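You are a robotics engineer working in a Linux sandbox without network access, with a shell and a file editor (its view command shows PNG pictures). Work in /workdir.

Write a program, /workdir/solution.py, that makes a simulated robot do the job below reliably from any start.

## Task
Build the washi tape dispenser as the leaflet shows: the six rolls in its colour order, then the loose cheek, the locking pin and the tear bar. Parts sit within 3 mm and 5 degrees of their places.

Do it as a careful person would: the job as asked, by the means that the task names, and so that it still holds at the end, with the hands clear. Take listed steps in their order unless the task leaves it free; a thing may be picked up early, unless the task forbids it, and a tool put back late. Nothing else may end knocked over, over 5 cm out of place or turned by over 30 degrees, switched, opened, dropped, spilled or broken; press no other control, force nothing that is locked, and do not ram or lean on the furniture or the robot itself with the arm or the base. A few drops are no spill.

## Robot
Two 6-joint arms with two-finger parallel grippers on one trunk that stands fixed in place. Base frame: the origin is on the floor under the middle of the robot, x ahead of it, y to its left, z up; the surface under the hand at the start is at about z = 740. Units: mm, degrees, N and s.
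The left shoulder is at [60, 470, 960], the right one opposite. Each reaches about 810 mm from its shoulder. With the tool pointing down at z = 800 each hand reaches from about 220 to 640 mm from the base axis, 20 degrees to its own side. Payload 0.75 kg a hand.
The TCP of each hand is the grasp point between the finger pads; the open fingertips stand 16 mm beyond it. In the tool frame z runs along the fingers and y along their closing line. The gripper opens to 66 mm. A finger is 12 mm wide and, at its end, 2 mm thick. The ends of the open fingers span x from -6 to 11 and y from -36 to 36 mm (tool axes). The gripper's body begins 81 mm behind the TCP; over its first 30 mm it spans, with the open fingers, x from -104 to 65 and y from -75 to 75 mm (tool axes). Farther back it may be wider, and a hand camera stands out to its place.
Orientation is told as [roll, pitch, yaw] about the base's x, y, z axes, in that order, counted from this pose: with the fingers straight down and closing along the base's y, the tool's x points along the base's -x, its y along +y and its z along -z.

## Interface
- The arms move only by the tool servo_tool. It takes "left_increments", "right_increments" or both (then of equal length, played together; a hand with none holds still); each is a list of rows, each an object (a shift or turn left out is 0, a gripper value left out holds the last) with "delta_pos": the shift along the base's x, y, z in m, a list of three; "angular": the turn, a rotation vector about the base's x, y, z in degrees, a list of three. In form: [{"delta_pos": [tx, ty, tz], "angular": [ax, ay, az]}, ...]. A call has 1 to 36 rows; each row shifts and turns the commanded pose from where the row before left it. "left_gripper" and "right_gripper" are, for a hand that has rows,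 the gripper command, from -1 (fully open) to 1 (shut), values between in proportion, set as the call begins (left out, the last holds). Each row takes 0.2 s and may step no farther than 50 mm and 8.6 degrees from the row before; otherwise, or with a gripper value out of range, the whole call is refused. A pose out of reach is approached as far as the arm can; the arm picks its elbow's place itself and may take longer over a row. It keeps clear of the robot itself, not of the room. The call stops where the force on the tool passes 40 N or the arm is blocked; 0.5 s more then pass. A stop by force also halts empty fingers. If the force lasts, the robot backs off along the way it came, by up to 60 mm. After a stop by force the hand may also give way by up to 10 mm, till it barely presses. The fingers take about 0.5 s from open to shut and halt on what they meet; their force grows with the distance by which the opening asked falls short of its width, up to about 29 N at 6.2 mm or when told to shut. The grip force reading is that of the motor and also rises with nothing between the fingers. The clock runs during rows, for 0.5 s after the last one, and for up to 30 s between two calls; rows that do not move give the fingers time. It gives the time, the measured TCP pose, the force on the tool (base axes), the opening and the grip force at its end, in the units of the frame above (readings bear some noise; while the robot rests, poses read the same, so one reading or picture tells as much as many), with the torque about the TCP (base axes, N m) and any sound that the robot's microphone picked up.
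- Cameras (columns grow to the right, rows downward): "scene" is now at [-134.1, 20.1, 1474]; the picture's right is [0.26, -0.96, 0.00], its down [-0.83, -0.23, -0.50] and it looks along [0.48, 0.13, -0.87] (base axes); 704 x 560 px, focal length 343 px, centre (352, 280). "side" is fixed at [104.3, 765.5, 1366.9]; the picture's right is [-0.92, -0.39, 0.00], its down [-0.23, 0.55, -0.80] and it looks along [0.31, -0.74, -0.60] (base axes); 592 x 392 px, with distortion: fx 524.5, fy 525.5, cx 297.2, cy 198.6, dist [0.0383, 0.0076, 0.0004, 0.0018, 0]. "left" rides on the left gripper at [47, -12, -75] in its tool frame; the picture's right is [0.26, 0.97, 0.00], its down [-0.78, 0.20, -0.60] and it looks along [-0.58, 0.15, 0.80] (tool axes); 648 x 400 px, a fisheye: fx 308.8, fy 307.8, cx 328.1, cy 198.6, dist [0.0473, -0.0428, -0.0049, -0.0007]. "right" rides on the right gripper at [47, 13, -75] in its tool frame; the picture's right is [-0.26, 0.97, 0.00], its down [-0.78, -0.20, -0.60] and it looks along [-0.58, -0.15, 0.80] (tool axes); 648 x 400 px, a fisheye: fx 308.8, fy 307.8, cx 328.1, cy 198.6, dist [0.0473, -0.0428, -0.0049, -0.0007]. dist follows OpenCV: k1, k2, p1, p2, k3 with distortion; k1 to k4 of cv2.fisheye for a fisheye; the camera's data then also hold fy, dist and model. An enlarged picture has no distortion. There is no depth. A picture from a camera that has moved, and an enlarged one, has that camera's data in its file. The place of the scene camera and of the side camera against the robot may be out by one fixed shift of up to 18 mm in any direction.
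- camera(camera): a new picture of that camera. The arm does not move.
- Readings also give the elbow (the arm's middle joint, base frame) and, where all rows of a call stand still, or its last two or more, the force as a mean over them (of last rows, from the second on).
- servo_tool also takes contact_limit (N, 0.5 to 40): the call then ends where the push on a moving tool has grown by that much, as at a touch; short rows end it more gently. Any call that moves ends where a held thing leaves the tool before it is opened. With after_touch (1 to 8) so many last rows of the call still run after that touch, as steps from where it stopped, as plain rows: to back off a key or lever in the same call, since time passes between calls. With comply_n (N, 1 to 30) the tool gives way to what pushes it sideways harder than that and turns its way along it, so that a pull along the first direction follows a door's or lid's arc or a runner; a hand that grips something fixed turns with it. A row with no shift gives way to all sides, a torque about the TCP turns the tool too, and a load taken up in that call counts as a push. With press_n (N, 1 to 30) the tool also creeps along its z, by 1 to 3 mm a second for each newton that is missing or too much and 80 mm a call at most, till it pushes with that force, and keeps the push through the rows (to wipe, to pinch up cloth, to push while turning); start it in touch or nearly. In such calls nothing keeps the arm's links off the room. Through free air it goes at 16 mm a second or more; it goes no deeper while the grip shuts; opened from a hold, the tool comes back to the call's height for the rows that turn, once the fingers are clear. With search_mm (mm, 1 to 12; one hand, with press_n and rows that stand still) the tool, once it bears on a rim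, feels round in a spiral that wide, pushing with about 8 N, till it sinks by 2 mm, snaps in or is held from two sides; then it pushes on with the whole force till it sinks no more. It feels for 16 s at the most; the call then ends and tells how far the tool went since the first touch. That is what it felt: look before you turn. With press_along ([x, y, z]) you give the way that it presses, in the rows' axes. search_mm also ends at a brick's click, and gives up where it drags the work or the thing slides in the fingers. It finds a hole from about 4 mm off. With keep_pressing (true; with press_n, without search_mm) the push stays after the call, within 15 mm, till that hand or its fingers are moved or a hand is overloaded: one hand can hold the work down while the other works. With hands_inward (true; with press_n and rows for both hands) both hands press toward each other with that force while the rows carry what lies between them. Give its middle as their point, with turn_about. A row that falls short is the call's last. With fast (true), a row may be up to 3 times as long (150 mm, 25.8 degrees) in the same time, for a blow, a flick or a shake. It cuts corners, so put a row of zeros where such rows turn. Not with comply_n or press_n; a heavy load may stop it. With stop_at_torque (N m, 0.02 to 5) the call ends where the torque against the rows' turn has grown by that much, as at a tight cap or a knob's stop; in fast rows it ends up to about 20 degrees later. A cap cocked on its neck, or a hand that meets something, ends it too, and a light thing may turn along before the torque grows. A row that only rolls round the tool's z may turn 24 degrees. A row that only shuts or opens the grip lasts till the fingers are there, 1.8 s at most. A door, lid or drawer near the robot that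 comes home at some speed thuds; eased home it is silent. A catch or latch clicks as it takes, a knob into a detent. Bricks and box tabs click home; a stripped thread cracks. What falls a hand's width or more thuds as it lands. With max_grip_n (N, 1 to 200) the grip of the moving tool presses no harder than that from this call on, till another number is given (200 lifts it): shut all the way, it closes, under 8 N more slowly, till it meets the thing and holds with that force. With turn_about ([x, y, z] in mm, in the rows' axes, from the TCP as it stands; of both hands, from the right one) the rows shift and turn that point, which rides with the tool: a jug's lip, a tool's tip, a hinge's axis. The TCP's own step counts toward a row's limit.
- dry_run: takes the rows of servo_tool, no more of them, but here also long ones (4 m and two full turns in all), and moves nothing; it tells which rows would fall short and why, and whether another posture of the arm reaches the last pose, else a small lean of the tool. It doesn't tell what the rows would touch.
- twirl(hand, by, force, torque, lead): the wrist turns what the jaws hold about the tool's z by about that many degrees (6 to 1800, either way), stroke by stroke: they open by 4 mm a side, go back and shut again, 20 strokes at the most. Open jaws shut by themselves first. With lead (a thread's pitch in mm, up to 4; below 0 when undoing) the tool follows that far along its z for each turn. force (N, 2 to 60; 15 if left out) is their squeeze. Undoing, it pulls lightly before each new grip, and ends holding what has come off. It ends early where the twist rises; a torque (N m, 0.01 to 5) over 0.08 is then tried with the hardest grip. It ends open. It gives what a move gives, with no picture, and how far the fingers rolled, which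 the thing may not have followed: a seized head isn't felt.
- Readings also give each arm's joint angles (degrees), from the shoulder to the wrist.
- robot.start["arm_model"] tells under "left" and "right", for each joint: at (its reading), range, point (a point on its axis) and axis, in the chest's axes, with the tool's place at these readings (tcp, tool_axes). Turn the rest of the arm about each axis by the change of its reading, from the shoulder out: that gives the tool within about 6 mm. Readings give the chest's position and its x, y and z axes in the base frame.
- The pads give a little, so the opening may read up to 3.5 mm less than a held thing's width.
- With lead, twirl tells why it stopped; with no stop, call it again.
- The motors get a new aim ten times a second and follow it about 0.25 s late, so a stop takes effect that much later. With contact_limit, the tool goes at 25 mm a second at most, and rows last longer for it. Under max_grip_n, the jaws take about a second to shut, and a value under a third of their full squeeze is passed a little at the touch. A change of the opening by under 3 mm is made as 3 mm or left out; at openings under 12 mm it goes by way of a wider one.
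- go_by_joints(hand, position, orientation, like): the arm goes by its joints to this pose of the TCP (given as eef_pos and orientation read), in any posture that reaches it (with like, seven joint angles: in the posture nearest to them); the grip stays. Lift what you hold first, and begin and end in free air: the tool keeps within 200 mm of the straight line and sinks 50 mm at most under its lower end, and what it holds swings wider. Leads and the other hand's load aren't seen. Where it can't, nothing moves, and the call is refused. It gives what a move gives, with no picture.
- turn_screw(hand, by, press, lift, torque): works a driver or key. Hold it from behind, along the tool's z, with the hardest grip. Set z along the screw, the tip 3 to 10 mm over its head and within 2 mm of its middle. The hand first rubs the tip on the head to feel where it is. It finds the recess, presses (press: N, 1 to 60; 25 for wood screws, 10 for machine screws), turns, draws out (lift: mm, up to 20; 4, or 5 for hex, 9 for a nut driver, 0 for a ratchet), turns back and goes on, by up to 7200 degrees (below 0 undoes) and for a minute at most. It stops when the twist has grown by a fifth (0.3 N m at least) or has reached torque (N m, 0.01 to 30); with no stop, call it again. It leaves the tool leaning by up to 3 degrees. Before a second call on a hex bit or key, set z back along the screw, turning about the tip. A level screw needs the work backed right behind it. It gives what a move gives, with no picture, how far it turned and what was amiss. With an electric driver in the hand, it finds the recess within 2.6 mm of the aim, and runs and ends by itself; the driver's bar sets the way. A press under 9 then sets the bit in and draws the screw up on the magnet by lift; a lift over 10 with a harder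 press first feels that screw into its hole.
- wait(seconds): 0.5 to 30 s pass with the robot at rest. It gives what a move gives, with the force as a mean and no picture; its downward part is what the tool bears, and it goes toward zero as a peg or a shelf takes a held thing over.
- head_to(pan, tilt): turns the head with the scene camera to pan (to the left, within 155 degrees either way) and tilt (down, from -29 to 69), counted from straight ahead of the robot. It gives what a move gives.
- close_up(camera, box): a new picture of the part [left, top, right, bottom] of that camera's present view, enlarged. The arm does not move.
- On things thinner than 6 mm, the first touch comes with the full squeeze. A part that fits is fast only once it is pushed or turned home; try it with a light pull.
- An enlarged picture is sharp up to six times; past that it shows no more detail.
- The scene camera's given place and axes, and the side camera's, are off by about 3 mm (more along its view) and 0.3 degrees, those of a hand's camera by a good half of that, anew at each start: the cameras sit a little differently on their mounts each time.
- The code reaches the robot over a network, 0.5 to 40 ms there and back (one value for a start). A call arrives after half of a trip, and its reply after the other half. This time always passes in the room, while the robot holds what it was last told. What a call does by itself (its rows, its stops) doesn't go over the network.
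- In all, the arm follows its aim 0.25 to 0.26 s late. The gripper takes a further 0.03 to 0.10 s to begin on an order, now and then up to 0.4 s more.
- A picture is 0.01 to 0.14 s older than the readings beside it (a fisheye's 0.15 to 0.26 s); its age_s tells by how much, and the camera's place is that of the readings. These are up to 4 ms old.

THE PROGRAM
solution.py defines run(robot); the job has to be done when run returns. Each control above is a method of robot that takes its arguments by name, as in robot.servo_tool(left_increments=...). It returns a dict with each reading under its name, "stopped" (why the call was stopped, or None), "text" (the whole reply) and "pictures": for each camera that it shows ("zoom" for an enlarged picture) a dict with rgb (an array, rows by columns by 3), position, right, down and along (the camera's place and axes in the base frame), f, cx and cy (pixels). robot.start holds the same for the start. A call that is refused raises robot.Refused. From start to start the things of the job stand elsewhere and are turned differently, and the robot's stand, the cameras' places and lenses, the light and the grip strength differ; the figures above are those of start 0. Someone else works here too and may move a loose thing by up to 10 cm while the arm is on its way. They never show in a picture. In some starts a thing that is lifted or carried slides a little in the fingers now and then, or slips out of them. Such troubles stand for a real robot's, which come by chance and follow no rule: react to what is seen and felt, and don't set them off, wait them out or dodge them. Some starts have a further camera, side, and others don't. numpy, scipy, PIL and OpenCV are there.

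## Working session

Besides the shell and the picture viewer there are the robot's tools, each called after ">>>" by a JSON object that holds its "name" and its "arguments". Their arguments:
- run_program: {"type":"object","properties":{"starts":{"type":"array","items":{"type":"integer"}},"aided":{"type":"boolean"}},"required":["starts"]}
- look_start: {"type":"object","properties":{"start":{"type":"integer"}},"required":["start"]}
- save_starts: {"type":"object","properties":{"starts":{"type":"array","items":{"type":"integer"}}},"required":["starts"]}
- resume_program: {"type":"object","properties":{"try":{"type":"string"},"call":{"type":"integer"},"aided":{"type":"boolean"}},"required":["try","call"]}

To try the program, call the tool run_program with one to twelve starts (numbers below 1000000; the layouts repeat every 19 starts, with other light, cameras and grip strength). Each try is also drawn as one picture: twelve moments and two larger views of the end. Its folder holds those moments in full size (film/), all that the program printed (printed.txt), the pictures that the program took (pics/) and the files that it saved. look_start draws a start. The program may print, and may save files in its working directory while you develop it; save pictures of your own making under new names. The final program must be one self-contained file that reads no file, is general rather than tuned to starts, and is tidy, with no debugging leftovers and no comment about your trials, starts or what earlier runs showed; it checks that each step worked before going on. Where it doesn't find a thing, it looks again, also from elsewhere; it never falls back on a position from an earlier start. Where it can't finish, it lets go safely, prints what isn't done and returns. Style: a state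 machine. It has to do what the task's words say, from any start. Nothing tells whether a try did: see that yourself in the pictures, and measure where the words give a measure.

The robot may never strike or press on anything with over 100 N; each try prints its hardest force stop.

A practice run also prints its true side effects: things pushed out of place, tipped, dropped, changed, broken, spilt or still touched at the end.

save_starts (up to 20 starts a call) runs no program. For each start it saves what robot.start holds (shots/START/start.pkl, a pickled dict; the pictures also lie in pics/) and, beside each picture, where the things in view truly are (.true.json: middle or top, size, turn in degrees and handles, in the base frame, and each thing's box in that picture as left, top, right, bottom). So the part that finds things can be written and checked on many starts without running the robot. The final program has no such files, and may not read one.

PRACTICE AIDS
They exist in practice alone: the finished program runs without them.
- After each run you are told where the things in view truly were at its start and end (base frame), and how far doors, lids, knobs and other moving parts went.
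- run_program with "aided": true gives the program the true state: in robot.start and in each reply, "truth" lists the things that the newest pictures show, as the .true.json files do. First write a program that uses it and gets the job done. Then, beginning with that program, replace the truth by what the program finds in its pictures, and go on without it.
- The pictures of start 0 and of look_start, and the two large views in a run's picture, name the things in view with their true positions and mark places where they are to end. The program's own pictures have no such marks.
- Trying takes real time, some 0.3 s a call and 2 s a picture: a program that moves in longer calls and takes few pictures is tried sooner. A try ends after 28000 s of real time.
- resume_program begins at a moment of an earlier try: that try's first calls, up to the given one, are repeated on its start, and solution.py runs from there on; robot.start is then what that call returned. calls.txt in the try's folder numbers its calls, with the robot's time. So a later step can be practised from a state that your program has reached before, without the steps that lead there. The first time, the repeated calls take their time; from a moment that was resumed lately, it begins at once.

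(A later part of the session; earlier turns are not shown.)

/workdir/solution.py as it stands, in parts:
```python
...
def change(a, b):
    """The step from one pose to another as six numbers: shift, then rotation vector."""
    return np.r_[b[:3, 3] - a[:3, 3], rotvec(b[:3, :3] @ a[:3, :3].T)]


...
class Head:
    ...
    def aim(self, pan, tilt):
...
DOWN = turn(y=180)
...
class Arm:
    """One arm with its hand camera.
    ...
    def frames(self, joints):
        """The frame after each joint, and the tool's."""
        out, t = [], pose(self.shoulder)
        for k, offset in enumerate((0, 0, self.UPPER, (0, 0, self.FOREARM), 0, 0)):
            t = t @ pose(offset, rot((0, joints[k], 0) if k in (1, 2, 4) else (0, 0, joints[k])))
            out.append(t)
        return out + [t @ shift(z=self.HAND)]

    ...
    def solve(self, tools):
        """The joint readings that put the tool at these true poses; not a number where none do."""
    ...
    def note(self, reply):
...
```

```bash
cd /workdir && python3 - <<'E'
import pickle,numpy as np
print(np.array([pickle.load(open(f'shots/{i}/start.pkl','rb'))['left_orientation']+pickle.load(open(f'shots/{i}/start.pkl','rb'))['right_orientation'] for i in range(0,19,2)]))
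E
cat > exp.py <<'E'
def run(robot):
    np.set_printoptions(linewidth=200, suppress=True, precision=2)
    a=Arm(robot,'right');a.aim[:3,:3]=DOWN[:3,:3]
    def call(cs,still=1):
        rows=[]
        for c in cs:
            B=a.frames(c)[-1];s=change(a.aim,B);a.aim=B;rows.append(s)
        rows+=[np.zeros(6)]*still
        r=robot.servo_tool(right_increments=[{'delta_pos':list(s[:3]/1000),'angular':list(s[3:])} for s in rows]);a.note(r)
    c=a.solve(a.aim);g=np.array([40,28,70,0,80,40.])
    call([c+(g-c)*k/20 for k in range(1,21)]);c=g
    for name,step,pat in(('0.02',.02,[1]),('0.1',.1,[1]),('0.4',.4,[1]),('0.4 split',.4,[.95,1]),('0.4 x4',.4,[.25,.5,.75,1]),('0.1 detour',.1,[-15,.9,1])):
        d=np.array([1,1,-1,1,1,1.])
        call([g-d*2,g-d*3,g-d*1.5,g-d*.5,g]);c=g;out=[]
        for k in range(14):
            call([c+d*step*p for p in pat]);c=c+d*step;out.append(np.r_[c-a.joints,change(a.frames(a.joints)[-1],a.frames(c)[-1])])
        out=np.array(out)[2:];t=np.arange(len(out));res=out-np.outer(t,np.polyfit(t,out,1)[0]);print(name,'mean',out.mean(0)[:6],'sd',res.std(0))
    for g in([40,-22,120,0,82,40.],[40,5,105,0,70,40.],[40,28,70,0,80,40.],[40,45,50,0,85,40.],[40,45,50,0,85,-140.],[40,50,45,0,55,-50.]):
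        g=np.array(g);n=int(np.abs(g-c).sum()/6)+3
        for i in range(0,n,30): call([c+(g-c)*k/n for k in range(i+1,min(i+30,n)+1)])
        c=g;o=[]
        for s in(1,-1)*3:
            call([g-d*s*1.5,g-d*s*3,g-d*s*1.5,g-d*s*.5,g-d*s*.05,g]);o.append(g-a.joints)
        o=np.array(o);print(g,'centre',o.mean(0),'play',(o[::2]-o[1::2]).mean(0)/2*d)
E
cat src/[1-6]*.py exp.py > solution.py
```

```text
[[ 0.4  0.4  0.  -0.6  0.3  0. ]
 [ 0.6  0.5  0.  -0.2  0.6  0.2]
 [ 0.6  0.4  0.  -0.6  0.3  0. ]
 [ 0.6  0.5 -0.1 -0.6  0.5  0. ]
 [ 0.7  0.4 -0.1 -0.3  0.4  0.1]
 [ 0.6  0.5 -0.1 -0.6  0.4  0. ]
 [ 0.7  0.5  0.  -0.3  0.6  0.1]
 [ 0.6  0.4 -0.1  1.5  1.5  0. ]
 [ 0.6  0.4 -0.1 -0.3  0.5  0.1]
 [ 0.6  0.4 -0.1 -0.4  0.4  0.1]]
```

>>> {"name": "run_program", "arguments": {"starts": [0]}}

```text
start 0: the program crashed; ended at 50 s after 47 calls; force stops 0; side effects: none; picture: runs/014_start0/film.png
truly, at the start (base frame, mm): dispenser stand middle [383.0, -12.0, 782.0], turned 162.0 degrees; washi roll middle [288.0, -195.0, 767.0], turned -67.0 degrees; washi roll middle [380.0, 260.0, 767.0], turned -74.0 degrees; washi roll middle [350.0, 366.0, 767.0], turned -74.0 degrees; washi roll middle [309.0, -246.0, 767.0], turned -67.0 degrees; washi roll middle [365.0, 313.0, 767.0], turned -74.0 degrees; washi roll middle [267.0, -144.0, 767.0], turned -67.0 degrees; loose cheek middle [549.0, -203.0, 776.0], turned -105.0 degrees; locking pin middle [532.0, 168.0, 790.0], turned -76.0 degrees; tear bar middle [507.0, 263.0, 776.0], turned -76.0 degrees; roll rest middle [288.0, -195.0, 745.0], turned -67.0 degrees; roll rest middle [365.0, 313.0, 745.0], turned -74.0 degrees; parts block middle [513.0, 241.0, 753.0], turned -76.0 degrees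; leaflet middle [729.0, 47.0, 873.0], turned -83.0 degrees
truly, at the end (base frame, mm): dispenser stand middle [383.0, -12.0, 782.0], turned 162.0 degrees; washi roll middle [288.0, -195.0, 767.0], turned -67.0 degrees; washi roll middle [380.0, 260.0, 767.0], turned -74.0 degrees; washi roll middle [350.0, 366.0, 767.0], turned -74.0 degrees; washi roll middle [309.0, -246.0, 767.0], turned -67.0 degrees; washi roll middle [365.0, 313.0, 767.0], turned -74.0 degrees; washi roll middle [267.0, -144.0, 767.0], turned -67.0 degrees; loose cheek middle [549.0, -203.0, 776.0], turned -105.0 degrees; locking pin middle [532.0, 168.0, 790.0], turned -76.0 degrees; tear bar middle [507.0, 263.0, 776.0], turned -76.0 degrees; roll rest middle [288.0, -195.0, 745.0], turned -67.0 degrees; roll rest middle [365.0, 313.0, 745.0], turned -74.0 degrees; parts block middle [513.0, 241.0, 753.0], turned -76.0 degrees; leaflet middle [729.0, 47.0, 873.0], turned -83.0 degrees
0.02 mean [ 0.02  0.26 -0.07  0.33 -0.53  0.17] sd [0.02 0.03 0.01 0.16 0.02 0.03 0.37 0.48 0.2  0.13 0.1  0.02]
0.1 mean [ 0.14  0.1   0.24  0.22 -0.68  0.38] sd [0.07 0.07 0.13 0.13 0.14 0.06 0.33 0.29 0.19 0.14 0.09 0.04]
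0.4 mean [ 0.1   0.09  0.15  0.31 -0.65  0.22] sd [0.07 0.11 0.17 0.12 0.19 0.12 0.36 0.39 0.4  0.14 0.11 0.11]
Traceback (most recent call last):
  File "solution.py", line 1289, in run
    call([g-d*2,g-d*3,g-d*1.5,g-d*.5,g]);c=g;out=[]
    ~~~~^^^^^^^^^^^^^^^^^^^^^^^^^^^^^^^^
  File "solution.py", line 1284, in call
    r=robot.servo_tool(right_increments=[{'delta_pos':list(s[:3]/1000),'angular':list(s[3:])} for s in rows]);a.note(r)
Refused: row 1 steps farther than a row can; nothing moved
```

```bash
cd /workdir && cat runs/014_start0/printed.txt
```

```text
0.02 mean [ 0.02  0.26 -0.07  0.33 -0.53  0.17] sd [0.02 0.03 0.01 0.16 0.02 0.03 0.37 0.48 0.2  0.13 0.1  0.02]
0.1 mean [ 0.14  0.1   0.24  0.22 -0.68  0.38] sd [0.07 0.07 0.13 0.13 0.14 0.06 0.33 0.29 0.19 0.14 0.09 0.04]
0.4 mean [ 0.1   0.09  0.15  0.31 -0.65  0.22] sd [0.07 0.11 0.17 0.12 0.19 0.12 0.36 0.39 0.4  0.14 0.11 0.11]
Traceback (most recent call last):
  File "solution.py", line 1289, in run
    call([g-d*2,g-d*3,g-d*1.5,g-d*.5,g]);c=g;out=[]
    ~~~~^^^^^^^^^^^^^^^^^^^^^^^^^^^^^^^^
  File "solution.py", line 1284, in call
    r=robot.servo_tool(right_increments=[{'delta_pos':list(s[:3]/1000),'angular':list(s[3:])} for s in rows]);a.note(r)
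Refused: row 1 steps farther than a row can; nothing moved
```

```bash
cd /workdir && wc -l src/*.py && cat build.py && cat src/10_geom.py && cat src/50_arm.py
```

```text
   81 src/10_geom.py
   78 src/20_mesh.py
   25 src/25_palette.py
   95 src/27_parts.py
  251 src/30_vision.py
  243 src/40_world.py
  229 src/50_arm.py
  273 src/60_plan.py
  322 src/70_job.py
   90 src/90_dev.py
 1687 total
import glob,sys
fs=sorted(glob.glob('/workdir/src/[1-8]*.py'))+(['/workdir/src/90_dev.py'] if 'final' not in sys.argv else [])
s='\n\n\n'.join(open(f).read().strip('\n') for f in fs)+'\n'
compile(s,'solution.py','exec');open('/workdir/solution.py','w').write(s);print(len(s.split('\n')),'lines')
"""Builds the washi tape dispenser: six rolls in the leaflet's order, cheek, pin and tear bar.

Every part has a small polygon model. Models are fitted to enlarged pictures, first of the head
camera to find things, then of the hand cameras to set a held part against the stand. Lengths are
in mm, angles in degrees, poses are 4x4 matrices in the base frame.
"""
import itertools
from collections import Counter
from dataclasses import dataclass, replace

import cv2
import numpy as np
from scipy.spatial.transform import Rotation


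# ---------------------------------------------------------------- poses

def unit(v):
    return np.asarray(v, float) / (np.linalg.norm(v) + 1e-12)


def rot(vector):
    """Rotation matrix of a rotation vector in degrees."""
    return cv2.Rodrigues(np.radians(np.asarray(vector, float)))[0]


def rotvec(matrix):
    return Rotation.from_matrix(matrix[:3, :3]).as_rotvec(degrees=True)


def pose(position=(0, 0, 0), rotation=None):
    out = np.eye(4)
    out[:3, 3] = position
    if rotation is not None:
        out[:3, :3] = rotation
    return out


def shift(x=0.0, y=0.0, z=0.0):
    return pose((x, y, z))


def turn(x=0.0, y=0.0, z=0.0):
    return pose(rotation=rot((x, y, z)))


def inv(t):
    return pose(-t[:3, :3].T @ t[:3, 3], t[:3, :3].T)


def apply(t, points):
    return np.asarray(points, float) @ t[:3, :3].T + t[:3, 3]


def change(a, b):
    """The step from one pose to another as six numbers: shift, then rotation vector."""
    return np.r_[b[:3, 3] - a[:3, 3], rotvec(b[:3, :3] @ a[:3, :3].T)]


def changed(a, step):
    return pose(a[:3, 3] + step[:3], rot(step[3:]) @ a[:3, :3])


def gap(a, b):
    """Distance and angle between two poses."""
    return np.linalg.norm(change(a, b).reshape(2, 3), axis=1)


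def yaw_of(t):
    return np.degrees(np.arctan2(t[1, 0], t[0, 0]))


def angle(a, b):
    return np.degrees(np.arccos(np.clip(unit(a) @ unit(b), -1, 1)))


def swing(a, b):
    """The smallest rotation that takes direction a to direction b."""
    return rot(unit(np.cross(a, b)) * angle(a, b))


# ---------------------------------------------------------------- an arm

DOWN = turn(y=180)
# Sections of a finger in tool axes: z, x from and to, y from and to (counted from the pad).
FINGER = np.array([(15.5, -3, 8, 0, 2.5), (-10, -11, 12.5, 0, 12.5), (-35, -19, 17, 6, 22), (-40, -22, 27, 5, 28),
                   (-70, -22, 24, 6, 28)])
PALM = np.vstack([box_points(centre, half, 0, 18) for centre, half in (
    ((0, 0, -90.5), (35, 75, 20.5)), ((-67, 0, -108), (37, 23, 27)), ((47.5, 0, -82.5), (17.5, 25, 17.5)),
    ((0, 0, -170), (35, 30, 60)))])


def finger_mesh(side):
    return Mesh(solid(2, [(z, np.array([(a, c), (b, c), (b, d), (a, d)]) * (1, side)) for z, a, b, c, d in FINGER], BLACK))


def finger_points():
    points = []
    for z in np.r_[15.5:-20:-3.5, -25:-71:-7.5]:
        a, b, c, d = (np.interp(-z, -FINGER[:, 0], column) for column in FINGER.T[1:])
        points += [(x, y, z) for x in (a, (a + b) / 2, b) for y in (c, d)]
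    return np.array(points)


class Arm:
    """One arm with its hand camera.

    The joint readings are off by unknown amounts, which a Kalman filter learns from the hand camera:
    bias holds six joint offsets, a shift, and a six-fold remainder that fades as the hand moves on.
    The joints are soft and stick, so each command leads by their sag and, along the way they are to
    go, by their play.
    """

    UPPER, FOREARM, HAND = (59.55, 0, 300), 300.0, 199.7
    LOW, HIGH = np.array([-170, -98, 25, -165, 12, -169]), np.array([170, 67.5, 168, 165, 122, 169])
    PLAY = np.array([0.1, 0.9, 0.45, 0.25, 0.42, 0.15])
    REMAINDER = np.array([1.5, 1.5, 1.5, 0.5, 0.5, 0.5])
    PAD = finger_points()

    def __init__(self, robot, name):
        side = 1 if name == 'left' else -1
        self.robot, self.name = robot, name
        self.shoulder = np.array(robot.start['chest position']) + (60, 470 * side, 0)
        self.signs = np.array([-side, 1, 1, -side, 1, -side])
        self.home = shift(290, 450 * side, 1030) @ DOWN
        self.tool = Node(name, shift())
        self.camera = Node('camera', shift(), self.tool)
        self.fingers = [Node('finger', shift(), self.tool, finger_mesh(s)) for s in (1, -1)]
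        self.grip, self.held = Node('grip', shift(), self.tool), None
        self.bias = np.zeros(15)
        self.spread = np.diag(np.r_[0.8, 1.2, 2.5, 3, 2.5, 3, 7, 7, 2, self.REMAINDER] ** 2)
        self.sag, self.play, self.way = np.zeros(6), self.PLAY.copy(), np.zeros(6)
        self.note(robot.start)
        self.aim = self.frames(self.joints)[-1]
        self.learn(self.sensitivity()[:3], np.zeros(3), np.full(3, 9.0))

    # kinematics

    def frames(self, joints):
        """The frame after each joint, and the tool's."""
        out, t = [], pose(self.shoulder)
        for k, offset in enumerate((0, 0, self.UPPER, (0, 0, self.FOREARM), 0, 0)):
            t = t @ pose(offset, rot((0, joints[k], 0) if k in (1, 2, 4) else (0, 0, joints[k])))
            out.append(t)
        return out + [t @ shift(z=self.HAND)]

    def jacobian(self, joints):
        *frames, tool = self.frames(joints)
        axes = np.array([frame[:3, 1 if k in (1, 2, 4) else 2] for k, frame in enumerate(frames)])
        levers = tool[:3, 3] - np.array(frames)[:, :3, 3]
        return np.hstack([np.radians(np.cross(axes, levers)), axes]).T

    def tool_at(self, joints):
        """Where the tool truly is at these joint readings."""
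        return changed(self.frames(joints + self.bias[:6])[-1], self.bias[9:] + np.r_[self.bias[6:9], 0, 0, 0])

    def solve(self, tools):
        """The joint readings that put the tool at these true poses; not a number where none do."""
        tools = np.asarray(tools)
        axes = rot(-self.bias[12:]) @ tools[..., :3, :3]
        wrist = tools[..., :3, 3] - self.bias[6:9] - self.bias[9:12] - self.HAND * axes[..., 2] - self.shoulder
        x, y, z = np.moveaxis(wrist, -1, 0)
        upper, bend = np.hypot(*self.UPPER[::2]), np.arctan2(*self.UPPER[::2])
        cosine = (x * x + y * y + z * z - upper ** 2 - self.FOREARM ** 2) / (2 * upper * self.FOREARM)
        elbow, waist = np.arccos(np.where(np.abs(cosine) < 1, cosine, np.nan)), np.arctan2(y, x)
        lift = np.arctan2(np.hypot(x, y), z) - np.arctan2(self.FOREARM * np.sin(elbow), upper + self.FOREARM * np.cos(elbow))
        cw, sw, cp, sp = np.cos(waist), np.sin(waist), np.cos(lift + elbow), np.sin(lift + elbow)
        forearm = np.moveaxis(np.array([[cw * cp, sw * cp, -sp], [-sw, cw, 0 * cw], [cw * sp, sw * sp, cp]]), (0, 1), (-2, -1))
        m = np.moveaxis(forearm @ axes, (-2, -1), (0, 1))
        joints = [waist, lift - bend, elbow + bend, np.arctan2(m[1, 2], m[0, 2]), np.arccos(np.clip(m[2, 2], -1, 1)),
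                  np.arctan2(m[2, 1], -m[2, 0])]
        return np.degrees(np.stack(joints, -1)) - self.bias[:6]

    def spare(self, joints):
        """Degrees left to the nearer limit of each joint."""
        return np.nan_to_num(np.minimum(joints - self.LOW, self.HIGH - joints), nan=-99)

    def room(self, joints, opening, things):
        """The least clearance of hand and forearm at these joint readings."""
        tool, elbow = self.tool_at(joints), self.frames(joints + self.bias[:6])[2][:3, 3]
        finger = self.PAD + (0, opening / 2, 0)
        points = np.vstack([apply(tool, np.vstack([finger, finger * (1, -1, 1), PALM])),
                            np.linspace(apply(tool, (0, 0, -self.HAND)), elbow, 8)])
        return clearance(points, np.repeat([1.0, 7.0, 50.0], [2 * len(finger), len(PALM), 8]), things)

    # what the readings and the camera tell

    def note(self, reply):
        angles = np.delete(reply[self.name + '_joint angles'], 2) * self.signs
        turned = Rotation.from_euler('xyz', reply[self.name + '_orientation'], degrees=True).as_matrix()
        miss = change(self.frames(angles)[-1], pose(reply[self.name + '_eef_pos'], turned) @ DOWN)
        rows = np.vstack([np.eye(6), self.jacobian(angles)])
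        self.joints = angles + np.linalg.lstsq(rows, np.r_[np.zeros(6), miss], rcond=None)[0]
        self.opening = reply[self.name + '_gripper_width']
        self.tool.local = self.tool_at(self.joints)
        for finger, side in zip(self.fingers, (1, -1)):
            finger.local = shift(y=side * self.opening / 2)

    def sensitivity(self):
        return np.hstack([self.jacobian(self.joints + self.bias[:6]), np.eye(6, 3), np.eye(6)])

    def doubt(self):
        """How far the tool may be from where it is thought to be."""
        rows = self.sensitivity()
        return np.sqrt(np.diag(rows @ self.spread @ rows.T) + np.repeat([0.7, 0.3], 3) ** 2)

    def learn(self, rows, miss, noise):
        gain = self.spread @ rows.T @ np.linalg.inv(rows @ self.spread @ rows.T + np.diag(noise ** 2))
        self.bias += gain @ miss
        self.spread -= gain @ rows @ self.spread

    def seen_at(self, where, doubt):
        self.learn(self.sensitivity(), change(self.tool_at(self.joints), where), doubt + np.repeat([0.5, 0.15], 3))
        self.bias[9:] += change(self.tool_at(self.joints), where)
        self.tool.local = self.tool_at(self.joints)

    def picture(self, white):
        picture = self.robot.close_up(camera=self.name, box=[124, 0, 524, 400])['pictures']['zoom']
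        self.camera.local = inv(self.frames(self.joints)[-1]) @ camera_pose(picture)
        return View(picture, self.camera, white)

    # moving

    def command(self, aims, opening=None):
        """Sends the command through these joint positions."""
        rows, before = [], self.tool.local
        for aim in aims:
            aim = self.frames(aim)[-1]
            step = change(self.aim, aim)
            count = int(max(gap(self.aim, aim) / (45, 8))) + 1
            rows += [{'delta_pos': (step[:3] / count / 1000).tolist(), 'angular': (step[3:] / count).tolist()}] * count
            self.aim = aim
        grip = {} if opening is None else {self.name + '_gripper': float(np.clip(1 - opening / 33, -1, 1))}
        for first in range(0, len(rows), 36):
            reply = self.robot.servo_tool(**{self.name + '_increments': rows[first:first + 36]}, **grip)
            self.note(reply)
            if reply['stopped']:
                self.aim, self.way = self.frames(self.joints)[-1], np.zeros(6)
                break
        keep = np.exp(-np.linalg.norm(change(before, self.tool.local) / np.repeat([200, 60], 3)))
        fade = np.r_[np.ones(9), np.full(6, keep)]
        self.bias *= fade
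        self.spread = self.spread * np.outer(fade, fade) + np.diag((1 - fade ** 2) * np.r_[np.zeros(9), self.REMAINDER ** 2])
        self.tool.local = self.tool_at(self.joints)
        if reply['stopped']:
            raise Trouble(f"the {self.name} arm stopped: {reply['stopped']}")

    def follow(self, path, trust=np.inf, opening=None):
        """Runs through these joint readings and learns from the miss, by at most trust times the play."""
        path = np.vstack([self.joints, path])
        if self.spare(path[1:]).min() < -2:
            raise Trouble(f'the {self.name} arm cannot reach there')
        ways = np.clip(np.diff(path, axis=0) / 0.015, -1, 1)
        aims = path + self.sag + np.vstack([ways[:1], ways]) * self.play
        self.command([*aims, aims[-1]], opening)
        miss = np.clip(path[-1] - self.joints, -trust * self.PLAY, trust * self.PLAY)
        turned = (ways[-1] * self.way < -0.9) & (np.abs(path[-1] - path[0]).max() < 5)
        play = np.clip(self.play + turned * ways[-1] * miss / 3, self.PLAY / 2, self.PLAY * 1.6)
        self.sag += miss - ways[-1] * (play - self.play)
        self.play, self.way = play, ways[-1]

    def straight(self, goal, stride):
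        """Poses on the straight way from the tool to the goal."""
        start = self.tool.pose
        count = int(max(gap(start, goal) / (stride, stride / 3))) + 1
        return [changed(start, change(start, goal) * k / count) for k in range(1, count + 1)]

    def go(self, goal, within=1.5):
        """Goes straight to a pose through free air."""
        for _ in range(4):
            self.follow(self.solve(self.straight(goal, 12)))
            if (gap(self.tool.pose, goal) < (within, within / 2)).all():
                break

    def feel(self, goal, stride, within=0.6):
        """Goes to a pose in short steps, without force. Tells whether nothing held it up."""
        way, sag = self.straight(goal, stride), self.sag.copy()
        for where in way:
            for _ in range(3):
                self.follow([self.solve(where)], 0.35)
                lag = gap(self.tool.pose, where)[0]
                if lag < (within if where is way[-1] else 2.0):
                    break
            if lag > 2.5:
                self.sag = sag
                self.rest()
                return False
            sag = (sag + self.sag) / 2
        return True

    def drag(self, goal):
        """Draws something heavy to a pose: the command runs ahead till the load follows."""
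        way, sag = self.straight(goal, 8), self.sag.copy()
        for where in way + way[-1:] * 4:
            self.follow([self.solve(where)], 0.7)
            if gap(self.tool.pose, goal)[0] < 6 or gap(self.tool.pose, where)[0] > 30:
                break
        self.sag = sag

    def take(self, part):
        """From now on the part rides between the fingers."""
        self.grip.local, self.held = shift(), part
        part.put(part.pose, self.grip)

    def rest(self, opening=None, rows=2):
        """Takes the lead off the command, so that the arm stays without pressing, and sets the fingers."""
        self.command([self.joints + self.sag] * rows, opening)
        self.way = np.zeros(6)
```

```bash
cd /workdir && cat src/70_job.py && cat src/90_dev.py
```

```text
# ---------------------------------------------------------------- the hand cameras

def refit(view, things, wanted, free, node, steps, limit, always=False):
    """Fits the wanted things; if the picture doesn't bear out the first, also from other starts of one frame."""
    start = {frame: frame.local for frame in free}

    def fitted(local, reaches):
        for frame in free:
            frame.local = start[frame]
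        node.local = local
        fit = Fit([view], things, wanted, free, reaches, start)
        return sum(fit.support(thing)[1] for thing in wanted), fit, {frame: frame.local for frame in free}

    tried = [fitted(node.local, (14, 9, 5, 3))]
    if always or tried[0][1].support(wanted[0])[0] < 0.75:
        for frame in free:
            frame.local = start[frame]
        starts = []
        for step in steps:
            node.local = changed(start[node], np.array(step, float))
            pixels, gain = view.best_shift(things, wanted, limit)
            camera = view.camera.pose
            move = camera[:3, :2] @ pixels * apply(inv(camera), wanted[0].centre)[2] / view.f
            node.put(pose(-move if view.camera.rides_on(node) else move) @ node.pose, node.parent)
            starts.append((gain, node.local))
        tried += [fitted(local, (24, 14, 9, 5, 3)) for _, local in sorted(starts, key=lambda item: -item[0])[:3]]
    _, fit, found = max(tried, key=lambda item: item[0])
    for frame in free:
        frame.local = found[frame]
    return fit


class HandEye:
    """Tells by a hand's camera where the hand is against the things, and how a part lies in it."""

    SLIDES = [(x, 0, z, 0, a, 0) for x in (-6, 0, 6) for z in (-5, 0, 5, 10) for a in (-24, -12, 0, 12, 24)]

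    def __init__(self, head):
        self.head = head

    def look(self, arm, target=None):
        view, things = arm.picture(self.head.white), self.head.known() + arm.fingers
        if arm.held:
            self.in_hand(arm, view, things)
        if target:
            self.against(arm, view, things, target)

    def in_hand(self, arm, view, things):
        fit = refit(view, things, [arm.held], {arm.grip: [3, 1.5, 3, 2, 6, 2]}, arm.grip, self.SLIDES, 12)
        if fit.support(arm.held)[0] < 0.45:
            raise Trouble(f'the {arm.held.name} is not seen in the {arm.name} hand')

    def against(self, arm, view, things, target):
        doubt = arm.doubt()
        near = [target] + [thing for thing in self.head.known() if thing not in (target, arm.held)
                           and thing.kind.material != GREY and np.linalg.norm(thing.centre - target.centre) < 150]
        free = {arm.tool: 1.5 * doubt, **{thing: thing.slack(0.5 if thing.kind.material == TEAL else 1.5) for thing in near}}
        before = {frame: frame.local for frame in free}
        rolls = [np.r_[0, 0, 0, arm.tool.pose[:3, 2] * a] for a in ((0, -4, 4, -8, 8) if doubt[3:].max() > 1.5 else (0,))]
        limit = 25 + 5 * doubt[:3].max() + 12 * doubt[3:].max()
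        fit = refit(view, things, near, free, arm.tool, rolls, limit, doubt[:3].max() > 2.5)
        share, length = fit.support(target)
        if share < 0.5 or length < 100:
            for frame in free:
                frame.local = before[frame]
            raise Trouble(f'the {target.name} is not where it was')
        arm.seen_at(arm.tool.local, fit.doubt[arm.tool])


# ---------------------------------------------------------------- the job

class Job:
    """The state machine: each state does one step, checks it and returns the next state."""

    HEAD_POSES = ((0, 52), (22, 48), (-22, 48), (0, 62))
    TRIES = 9

    def __init__(self, robot):
        self.robot = robot
        self.arms = [Arm(robot, 'left'), Arm(robot, 'right')]
        self.stand = Part('stand', stand_kind(), STAND)
        self.rolls = {colour: Part(colour + ' roll', roll_kind(colour), ROLL) for colour in COLOURS}
        self.rest = [Part('cheek', cheek_kind(), CHEEK, CHEEK_PLACE, CHEEK_ROUTE),
                     Part('pin', pin_kind(), PIN, PIN_PLACE, PIN_ROUTE),
                     Part('tear bar', bar_kind(), BAR, BAR_PLACE, BAR_ROUTE)]
        self.holders = [Thing('block', block_kind()), Thing('rest', rest_kind()), Thing('rest', rest_kind())]
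        sheet, deck = Thing('leaflet', leaflet_kind()), Thing('deck', deck_kind())
        deck.put(shift(30, 0, 820))
        self.head = Head(robot, [self.stand, *self.rolls.values(), *self.rest, *self.holders, sheet, deck])
        self.leaflet, self.eye = Leaflet(self.head, sheet), HandEye(self.head)
        self.planner = Planner(self.arms, self.head.known, self.head.free_table)
        self.order, self.part, self.plan, self.arm = [], None, None, None
        self.tries, self.troubles, self.drawn = Counter(), 0, False

    def run(self):
        state = self.survey
        while state:
            try:
                state = state()
            except (Trouble, self.robot.Refused) as trouble:
                print(f'{state.__name__}: {trouble}')
                self.troubles += 1
                state = self.recover if self.troubles < 25 else self.finish

    # states

    def survey(self):
        """Parks the arms, reads the leaflet and finds everything."""
        self.park()
        for pan, tilt in self.HEAD_POSES:
            self.head.aim(pan, tilt)
            if not self.leaflet.thing.located:
                self.leaflet.find()
            self.find_loose()
            colours = self.leaflet.read() if self.leaflet.thing.located else None
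            if colours and self.stand.located:
                break
        else:
            print('The stand or the leaflet is not to be found.')
            return self.finish
        for colour, place, lead in zip(colours, ROLL_PLACES, ROLL_LEADS):
            self.rolls[colour].place, self.rolls[colour].route = place, roll_route(place[0, 3] + lead)
        self.order = [self.rolls[colour] for colour in colours] + self.rest
        return self.choose

    def choose(self):
        """Checks what is on the stand and picks the first part that isn't in its place."""
        self.head.forget()
        self.inspect()
        self.part = next((part for part in self.order if not self.settled(part)), None)
        if self.part is None or self.tries[self.part] >= self.TRIES:
            return self.finish
        self.tries[self.part] += 1
        if self.part.parent is None and not self.head.find(self.part):
            return self.search
        if not self.drawn and not self.mounted():
            return self.draw_near
        return self.prepare

    def search(self):
        """Looks for a missing part again, with the head turned elsewhere."""
        for pan, tilt in self.HEAD_POSES[1:] + self.HEAD_POSES[:1]:
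            self.head.aim(pan, tilt)
            if not self.part.located:
                self.head.find(self.part)
        if not self.part.located:
            raise Trouble(f'the {self.part.name} is not to be found')
        return self.prepare

    def draw_near(self):
        """Draws the empty stand by its axle to where both arms work on it with ease."""
        self.drawn = True
        spot = self.planner.handy_spot(self.stand)
        if spot is None:
            return self.prepare
        plan = self.planner.transfer(self.stand, self.stand.pose, [Stage(self.stand.pose), Stage(spot)], self.planner.table)
        if plan.hold is None:
            return self.prepare
        self.arm = arm = plan.hold.arm
        self.grasp(arm, self.stand, plan.hold.grasp)
        grasp = inv(self.stand.pose) @ arm.tool.pose
        arm.drag(spot @ grasp)
        self.stand.put(shift(*(arm.tool.pose @ inv(grasp))[:2, 3], TABLE) @ turn(z=yaw_of(spot)))
        self.let_go(arm, STAND.openings[2])
        self.park()
        return self.choose

    def prepare(self):
        self.plan = self.planner.plan(self.part, self.stand)
        if self.plan.hold is None:
            raise Trouble(f'no arm can take the {self.part.name}')
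        self.arm = self.plan.hold.arm
        self.part.local = self.part.local @ self.plan.relabel
        return self.pick

    def pick(self):
        arm, part = self.arm, self.part
        on_stand = part.parent is self.stand
        self.grasp(arm, part, self.plan.hold.grasp)
        arm.take(part)
        if not on_stand and not arm.feel(shift(z=part.handling.lift) @ arm.tool.pose, 6, 2.0):
            raise Trouble(f'the {part.name} does not come free')
        self.eye.look(arm)
        return self.insert if on_stand else self.carry

    def carry(self):
        arm, part, plan = self.arm, self.part, self.plan
        arm.follow(self.planner.path(arm, self.tool_for(plan.route[0])))
        self.check_grip()
        self.eye.look(arm, self.stand if plan.anchor is self.stand else None)
        return self.insert

    def insert(self):
        """Leads the part from stage to stage; where it is held up, it goes one stage back."""
        route, k, setbacks = self.plan.route, 1, 0
        while k < len(route):
            if self.bring(route[k]):
                k += 1
            else:
                k, setbacks = max(k - 1, 0), setbacks + 1
                if setbacks > 4:
                    raise Trouble(f'the {self.part.name} does not go in')
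        return self.release

    def release(self):
        arm, part = self.arm, self.part
        part.put(part.pose, self.stand if self.plan.anchor is self.stand else None)
        self.let_go(arm, part.handling.openings[2])
        self.park()
        return self.choose

    def recover(self):
        """After a step that failed: frees the hand, parks and looks over the table again."""
        arm = self.arm
        if arm and arm.held and arm.opening < 0.5 * arm.held.handling.openings[1]:
            arm.held.put(None)
            arm.held = None
        if arm and arm.held:
            return self.release
        if arm:
            self.let_go(arm, max(arm.opening + 10, 40))
        self.park()
        if not self.order:
            return self.survey
        self.head.forget()
        self.find_loose()
        return self.choose

    def finish(self):
        missing = [part.name for part in self.order if not self.seated(part, 3.0)] if self.order else ['all parts']
        print('Not in place: ' + ', '.join(missing) if missing else 'The dispenser is built.')

    # steps that the states share

    def park(self):
        for arm in self.arms:
            if gap(arm.tool.pose, arm.home)[0] > 40:
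                arm.follow(self.planner.path(arm, arm.home))

    def mounted(self):
        return [part for part in self.order if part.parent is self.stand]

    def find_loose(self):
        cheek, pin, bar = self.rest
        block, *rests = self.holders
        for group in ([*self.rolls.values(), cheek], [self.stand, block], [pin, bar, *rests]):
            for thing in group:
                if thing.parent is None:
                    self.head.find(thing)
            self.head.level()

    def inspect(self):
        """Measures the stand and the parts on it; a part that isn't seen there counts as loose."""
        stand = self.stand
        if not self.head.find(stand):
            raise Trouble('the stand is not to be found')
        view, mounted = self.head.view_of(stand.centre, 115), self.mounted()
        fit = Fit([view], self.head.known(), [stand] + mounted, {thing: thing.slack() for thing in [stand] + mounted}, (10, 6, 4, 3))
        for part in mounted:
            share, length = fit.support(part)
            if share < 0.4 and part is self.part:
                part.put(None)

    def seated(self, part, within):
        if part.parent is not self.stand:
            return False
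        axes = {id(ROLL): [0], id(PIN): [2], id(CHEEK): [0, 2], id(BAR): [0, 2]}[id(part.handling)]
        tilt = max(90 - abs(90 - angle(part.local[:3, k], part.place[:3, k])) for k in axes)
        return np.linalg.norm(apply(part.local, part.middle) - apply(part.place, part.middle)) < within and tilt < 5

    def settled(self, part):
        """In its place, or as good as further tries would get it."""
        return self.seated(part, 2.4 if self.tries[part] < 4 else 4.0)

    def grasp(self, arm, part, grasp):
        """Comes up to the part, looking twice, and shuts the fingers on it."""
        wide, width, _ = part.handling.openings
        far, near = (shift(z=-back) for back in self.planner.LOOK)
        arm.follow(self.planner.path(arm, part.pose @ grasp @ far), opening=wide)
        self.eye.look(arm, part)
        arm.go(part.pose @ grasp @ near)
        self.eye.look(arm, part)
        arm.go(part.pose @ grasp @ near @ shift(z=3), 1.0)
        if not arm.feel(part.pose @ grasp, 6, 0.8):
            raise Trouble(f'the fingers are held up at the {part.name}')
        arm.rest(0, 5)
        if abs(arm.opening - width) > 1.5 + 0.08 * width:
            raise Trouble(f'the fingers have not got the {part.name}')

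    def check_grip(self):
        if self.arm.opening < 0.5 * self.part.handling.openings[1]:
            raise Trouble(f'the {self.part.name} has left the fingers')

    def tool_for(self, stage):
        return self.plan.anchor.pose @ stage.where @ inv(self.part.pose) @ self.arm.tool.pose

    def bring(self, stage):
        """Moves the held part to a stage and looks, till it is there; tells whether it got there."""
        arm, part, anchor = self.arm, self.part, self.plan.anchor
        before, last = (anchor.pose @ s.where for s in self.plan.route[-2:])
        way = unit(last[:3, 3] - before[:3, 3])
        for slack in (1.0, 1.0, 1.3, 1.7):
            free = arm.feel(self.tool_for(stage), 5)
            self.check_grip()
            self.eye.look(arm, anchor if anchor is self.stand else None)
            miss = apply(part.pose, part.handling.keys) - apply(anchor.pose @ stage.where, part.handling.keys)
            along, across = (miss @ way).mean(), np.linalg.norm(np.cross(miss, way), axis=1).max()
            if abs(along) < slack * stage.along and across < slack * stage.across:
                return True
            if not free and along < -stage.along and slack > 1:
                break
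        return False

    def let_go(self, arm, opening):
        arm.held = None
        arm.rest(opening, 4)
        arm.feel(arm.tool.pose @ shift(z=-24), 8, 2.0)
        arm.go(arm.tool.pose @ shift(z=-21), 5)


def run(robot):
    Job(robot).run()


# ================================================================ DEV
import time as _time, pickle as _pickle, traceback as _tb
np.set_printoptions(linewidth=200, suppress=True, precision=1)
_D = dict(n=0, f=open('dev.txt', 'w'), moves=[], truth={}, t=0, views=[])
def _log(*a):
    print('%6.1f' % _D['t'], *a, file=_D['f'], flush=True)
def _overlay(v, things, wanted):
    im = np.ascontiguousarray(v.rgb).copy()
    for c in v.contours(things, wanted):
        for p, pl in zip(v.project(apply(c.thing.pose, c.model)), c.plain):
            cv2.circle(im, tuple(np.round(p * 8).astype(int).tolist()), 7, (0, 255, 255) if pl else (255, 0, 255), -1, cv2.LINE_AA, 3)
    return im
def _save(v, things, tag):
    _D['n'] += 1
    cv2.imwrite('o%03d_%s.jpg' % (_D['n'], tag.replace(' ', '')), _overlay(v, things, [t for t in things if t.name not in ('finger', 'deck')])[..., ::-1], [1, 80])
    return _D['n']
class _Robot:
    def __init__(s, r): s.r = r; s.start = r.start; s.Refused = r.Refused; s.calls = 0
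    def __getattr__(s, n):
        def call(**k):
            s.calls += 1
            r = getattr(s.r, n)(**k); _D['t'] = r.get('t', _D['t']); _D['calls'] = s.calls
            if r.get('truth'): _D['truth'] = r['truth']
            if n == 'servo_tool':
                _D['reply'] = r
                if r['stopped'] or 'reach' in r['text'] or 'sound' in r['text'] or 'heard' in r['text']:
                    _log('NOTE', r['stopped'], [l for l in r['text'].split('\n') if not l.startswith(('left', 'right', 'chest', 'head', 't:', 'truth'))])
            return r
        return call
_refit = refit
def refit(view, things, wanted, free, node, *a, **k):
    before = node.local; fit = _refit(view, things, wanted, free, node, *a, **k)
    _D['last'] = _D.get('last', '') + ' | %s %.2f/%d %s' % (wanted[0].name, *fit.support(wanted[0]), change(before, node.local))
    _D['view'] = view, things
    return fit
_look = HandEye.look
def look(s, arm, target=None):
    _D['last'] = ''; job = _D['job']; _D['view'] = None
    try: _look(s, arm, target)
    finally:
        if _D['view']:
            n = _save(*_D['view'], arm.name)
            rel = ''
            if arm.held and target: 
                m = inv(target.pose) @ arm.held.pose; rel = 'at %s' % m[:3, 3]
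            _log('look', n, 'c%d' % _D['calls'], _D['last'], rel, 'w', arm.opening)
HandEye.look = look
_follow = Arm.follow
def follow(s, path, *a, **k):
    q0, sag, play = s.joints.copy(), s.sag.copy(), s.play.copy()
    _follow(s, path, *a, **k)
    _D['moves'].append((s.name, _D['t'], q0, np.array(path)[-1], s.joints.copy(), sag, play, s.way.copy(), len(path), a, s.held is not None, _D['reply'][s.name + '_ft_force'], change(s.tool_at(np.array(path)[-1]), s.tool.pose)))
    if len(path) > 4: _log('travel', s.name, len(path), 'miss', _D['moves'][-1][-1])
Arm.follow = follow
_feel = Arm.feel
def feel(s, goal, *a, **k):
    n = _D['calls']; ok = _feel(s, goal, *a, **k)
    _log('  feel', ok, _D['calls'] - n, change(goal, s.tool.pose), 'F', _D['reply'][s.name + '_ft_force'])
    return ok
Arm.feel = feel
_inspect = Job.inspect
def inspect(s):
    _inspect(s); n = _save(s.head.view_of(s.stand.centre, 115), s.head.known(), 'scene')
    _log('inspect', n, *['%s %s%s' % (p.name, apply(p.local, p.middle) - apply(p.place, p.middle), '' if s.seated(p, 2.4) else ' OFF') for p in s.mounted()])
Job.inspect = inspect
def _wrap(name):
    f = getattr(Job, name)
    def g(s):
        t0 = _time.process_time(); _log('==', name, s.part.name if s.part else '', 'call', _D.get('calls', 0))
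        try: out = f(s)
        except Exception as e:
            _log('TROUBLE', repr(e)); print('[%s c%d n%d]' % (s.part.name if s.part else '', _D.get('calls', 0), _D['n']), end=' '); raise
        if name in ('survey', 'recover') and s.head.whole:
            n = _save(s.head.overview(), s.head.known(), 'all'); _log('found', n, s.head.error, 'missing', [t.name for t in s.head.things if not t.located])
        if name == 'prepare':
            h = s.plan.hold; lean = lambda t: round(angle(t[:3, 2], (0, 0, -1)))
            _log('plan', h.arm.name, round(s.plan.cost, 1), s.plan.anchor.name, s.plan.route[-1].where[:3, 3], 'lean', lean(s.part.pose @ h.grasp), lean(s.plan.anchor.pose @ s.plan.route[-1].where @ h.grasp), 'cpu', round(_time.process_time() - t0, 1))
        return out
    g.__name__ = name; setattr(Job, name, g)
for _n in 'survey choose search draw_near prepare pick carry insert release recover finish'.split():
    if hasattr(Job, _n): _wrap(_n)
def run(robot):
    job = _D['job'] = Job(_Robot(robot))
    try: job.run()
    except Exception: print(_tb.format_exc()[-900:]); _log(_tb.format_exc())
    _pickle.dump(_D['moves'], open('moves.pkl', 'wb'))
    for a in job.arms: _log(a.name, 'bias', a.bias[:9], 'play', a.play * 10)
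    print('calls', _D.get('calls'), 'looks', _D['n'], 'cpu', round(_time.process_time()))
```

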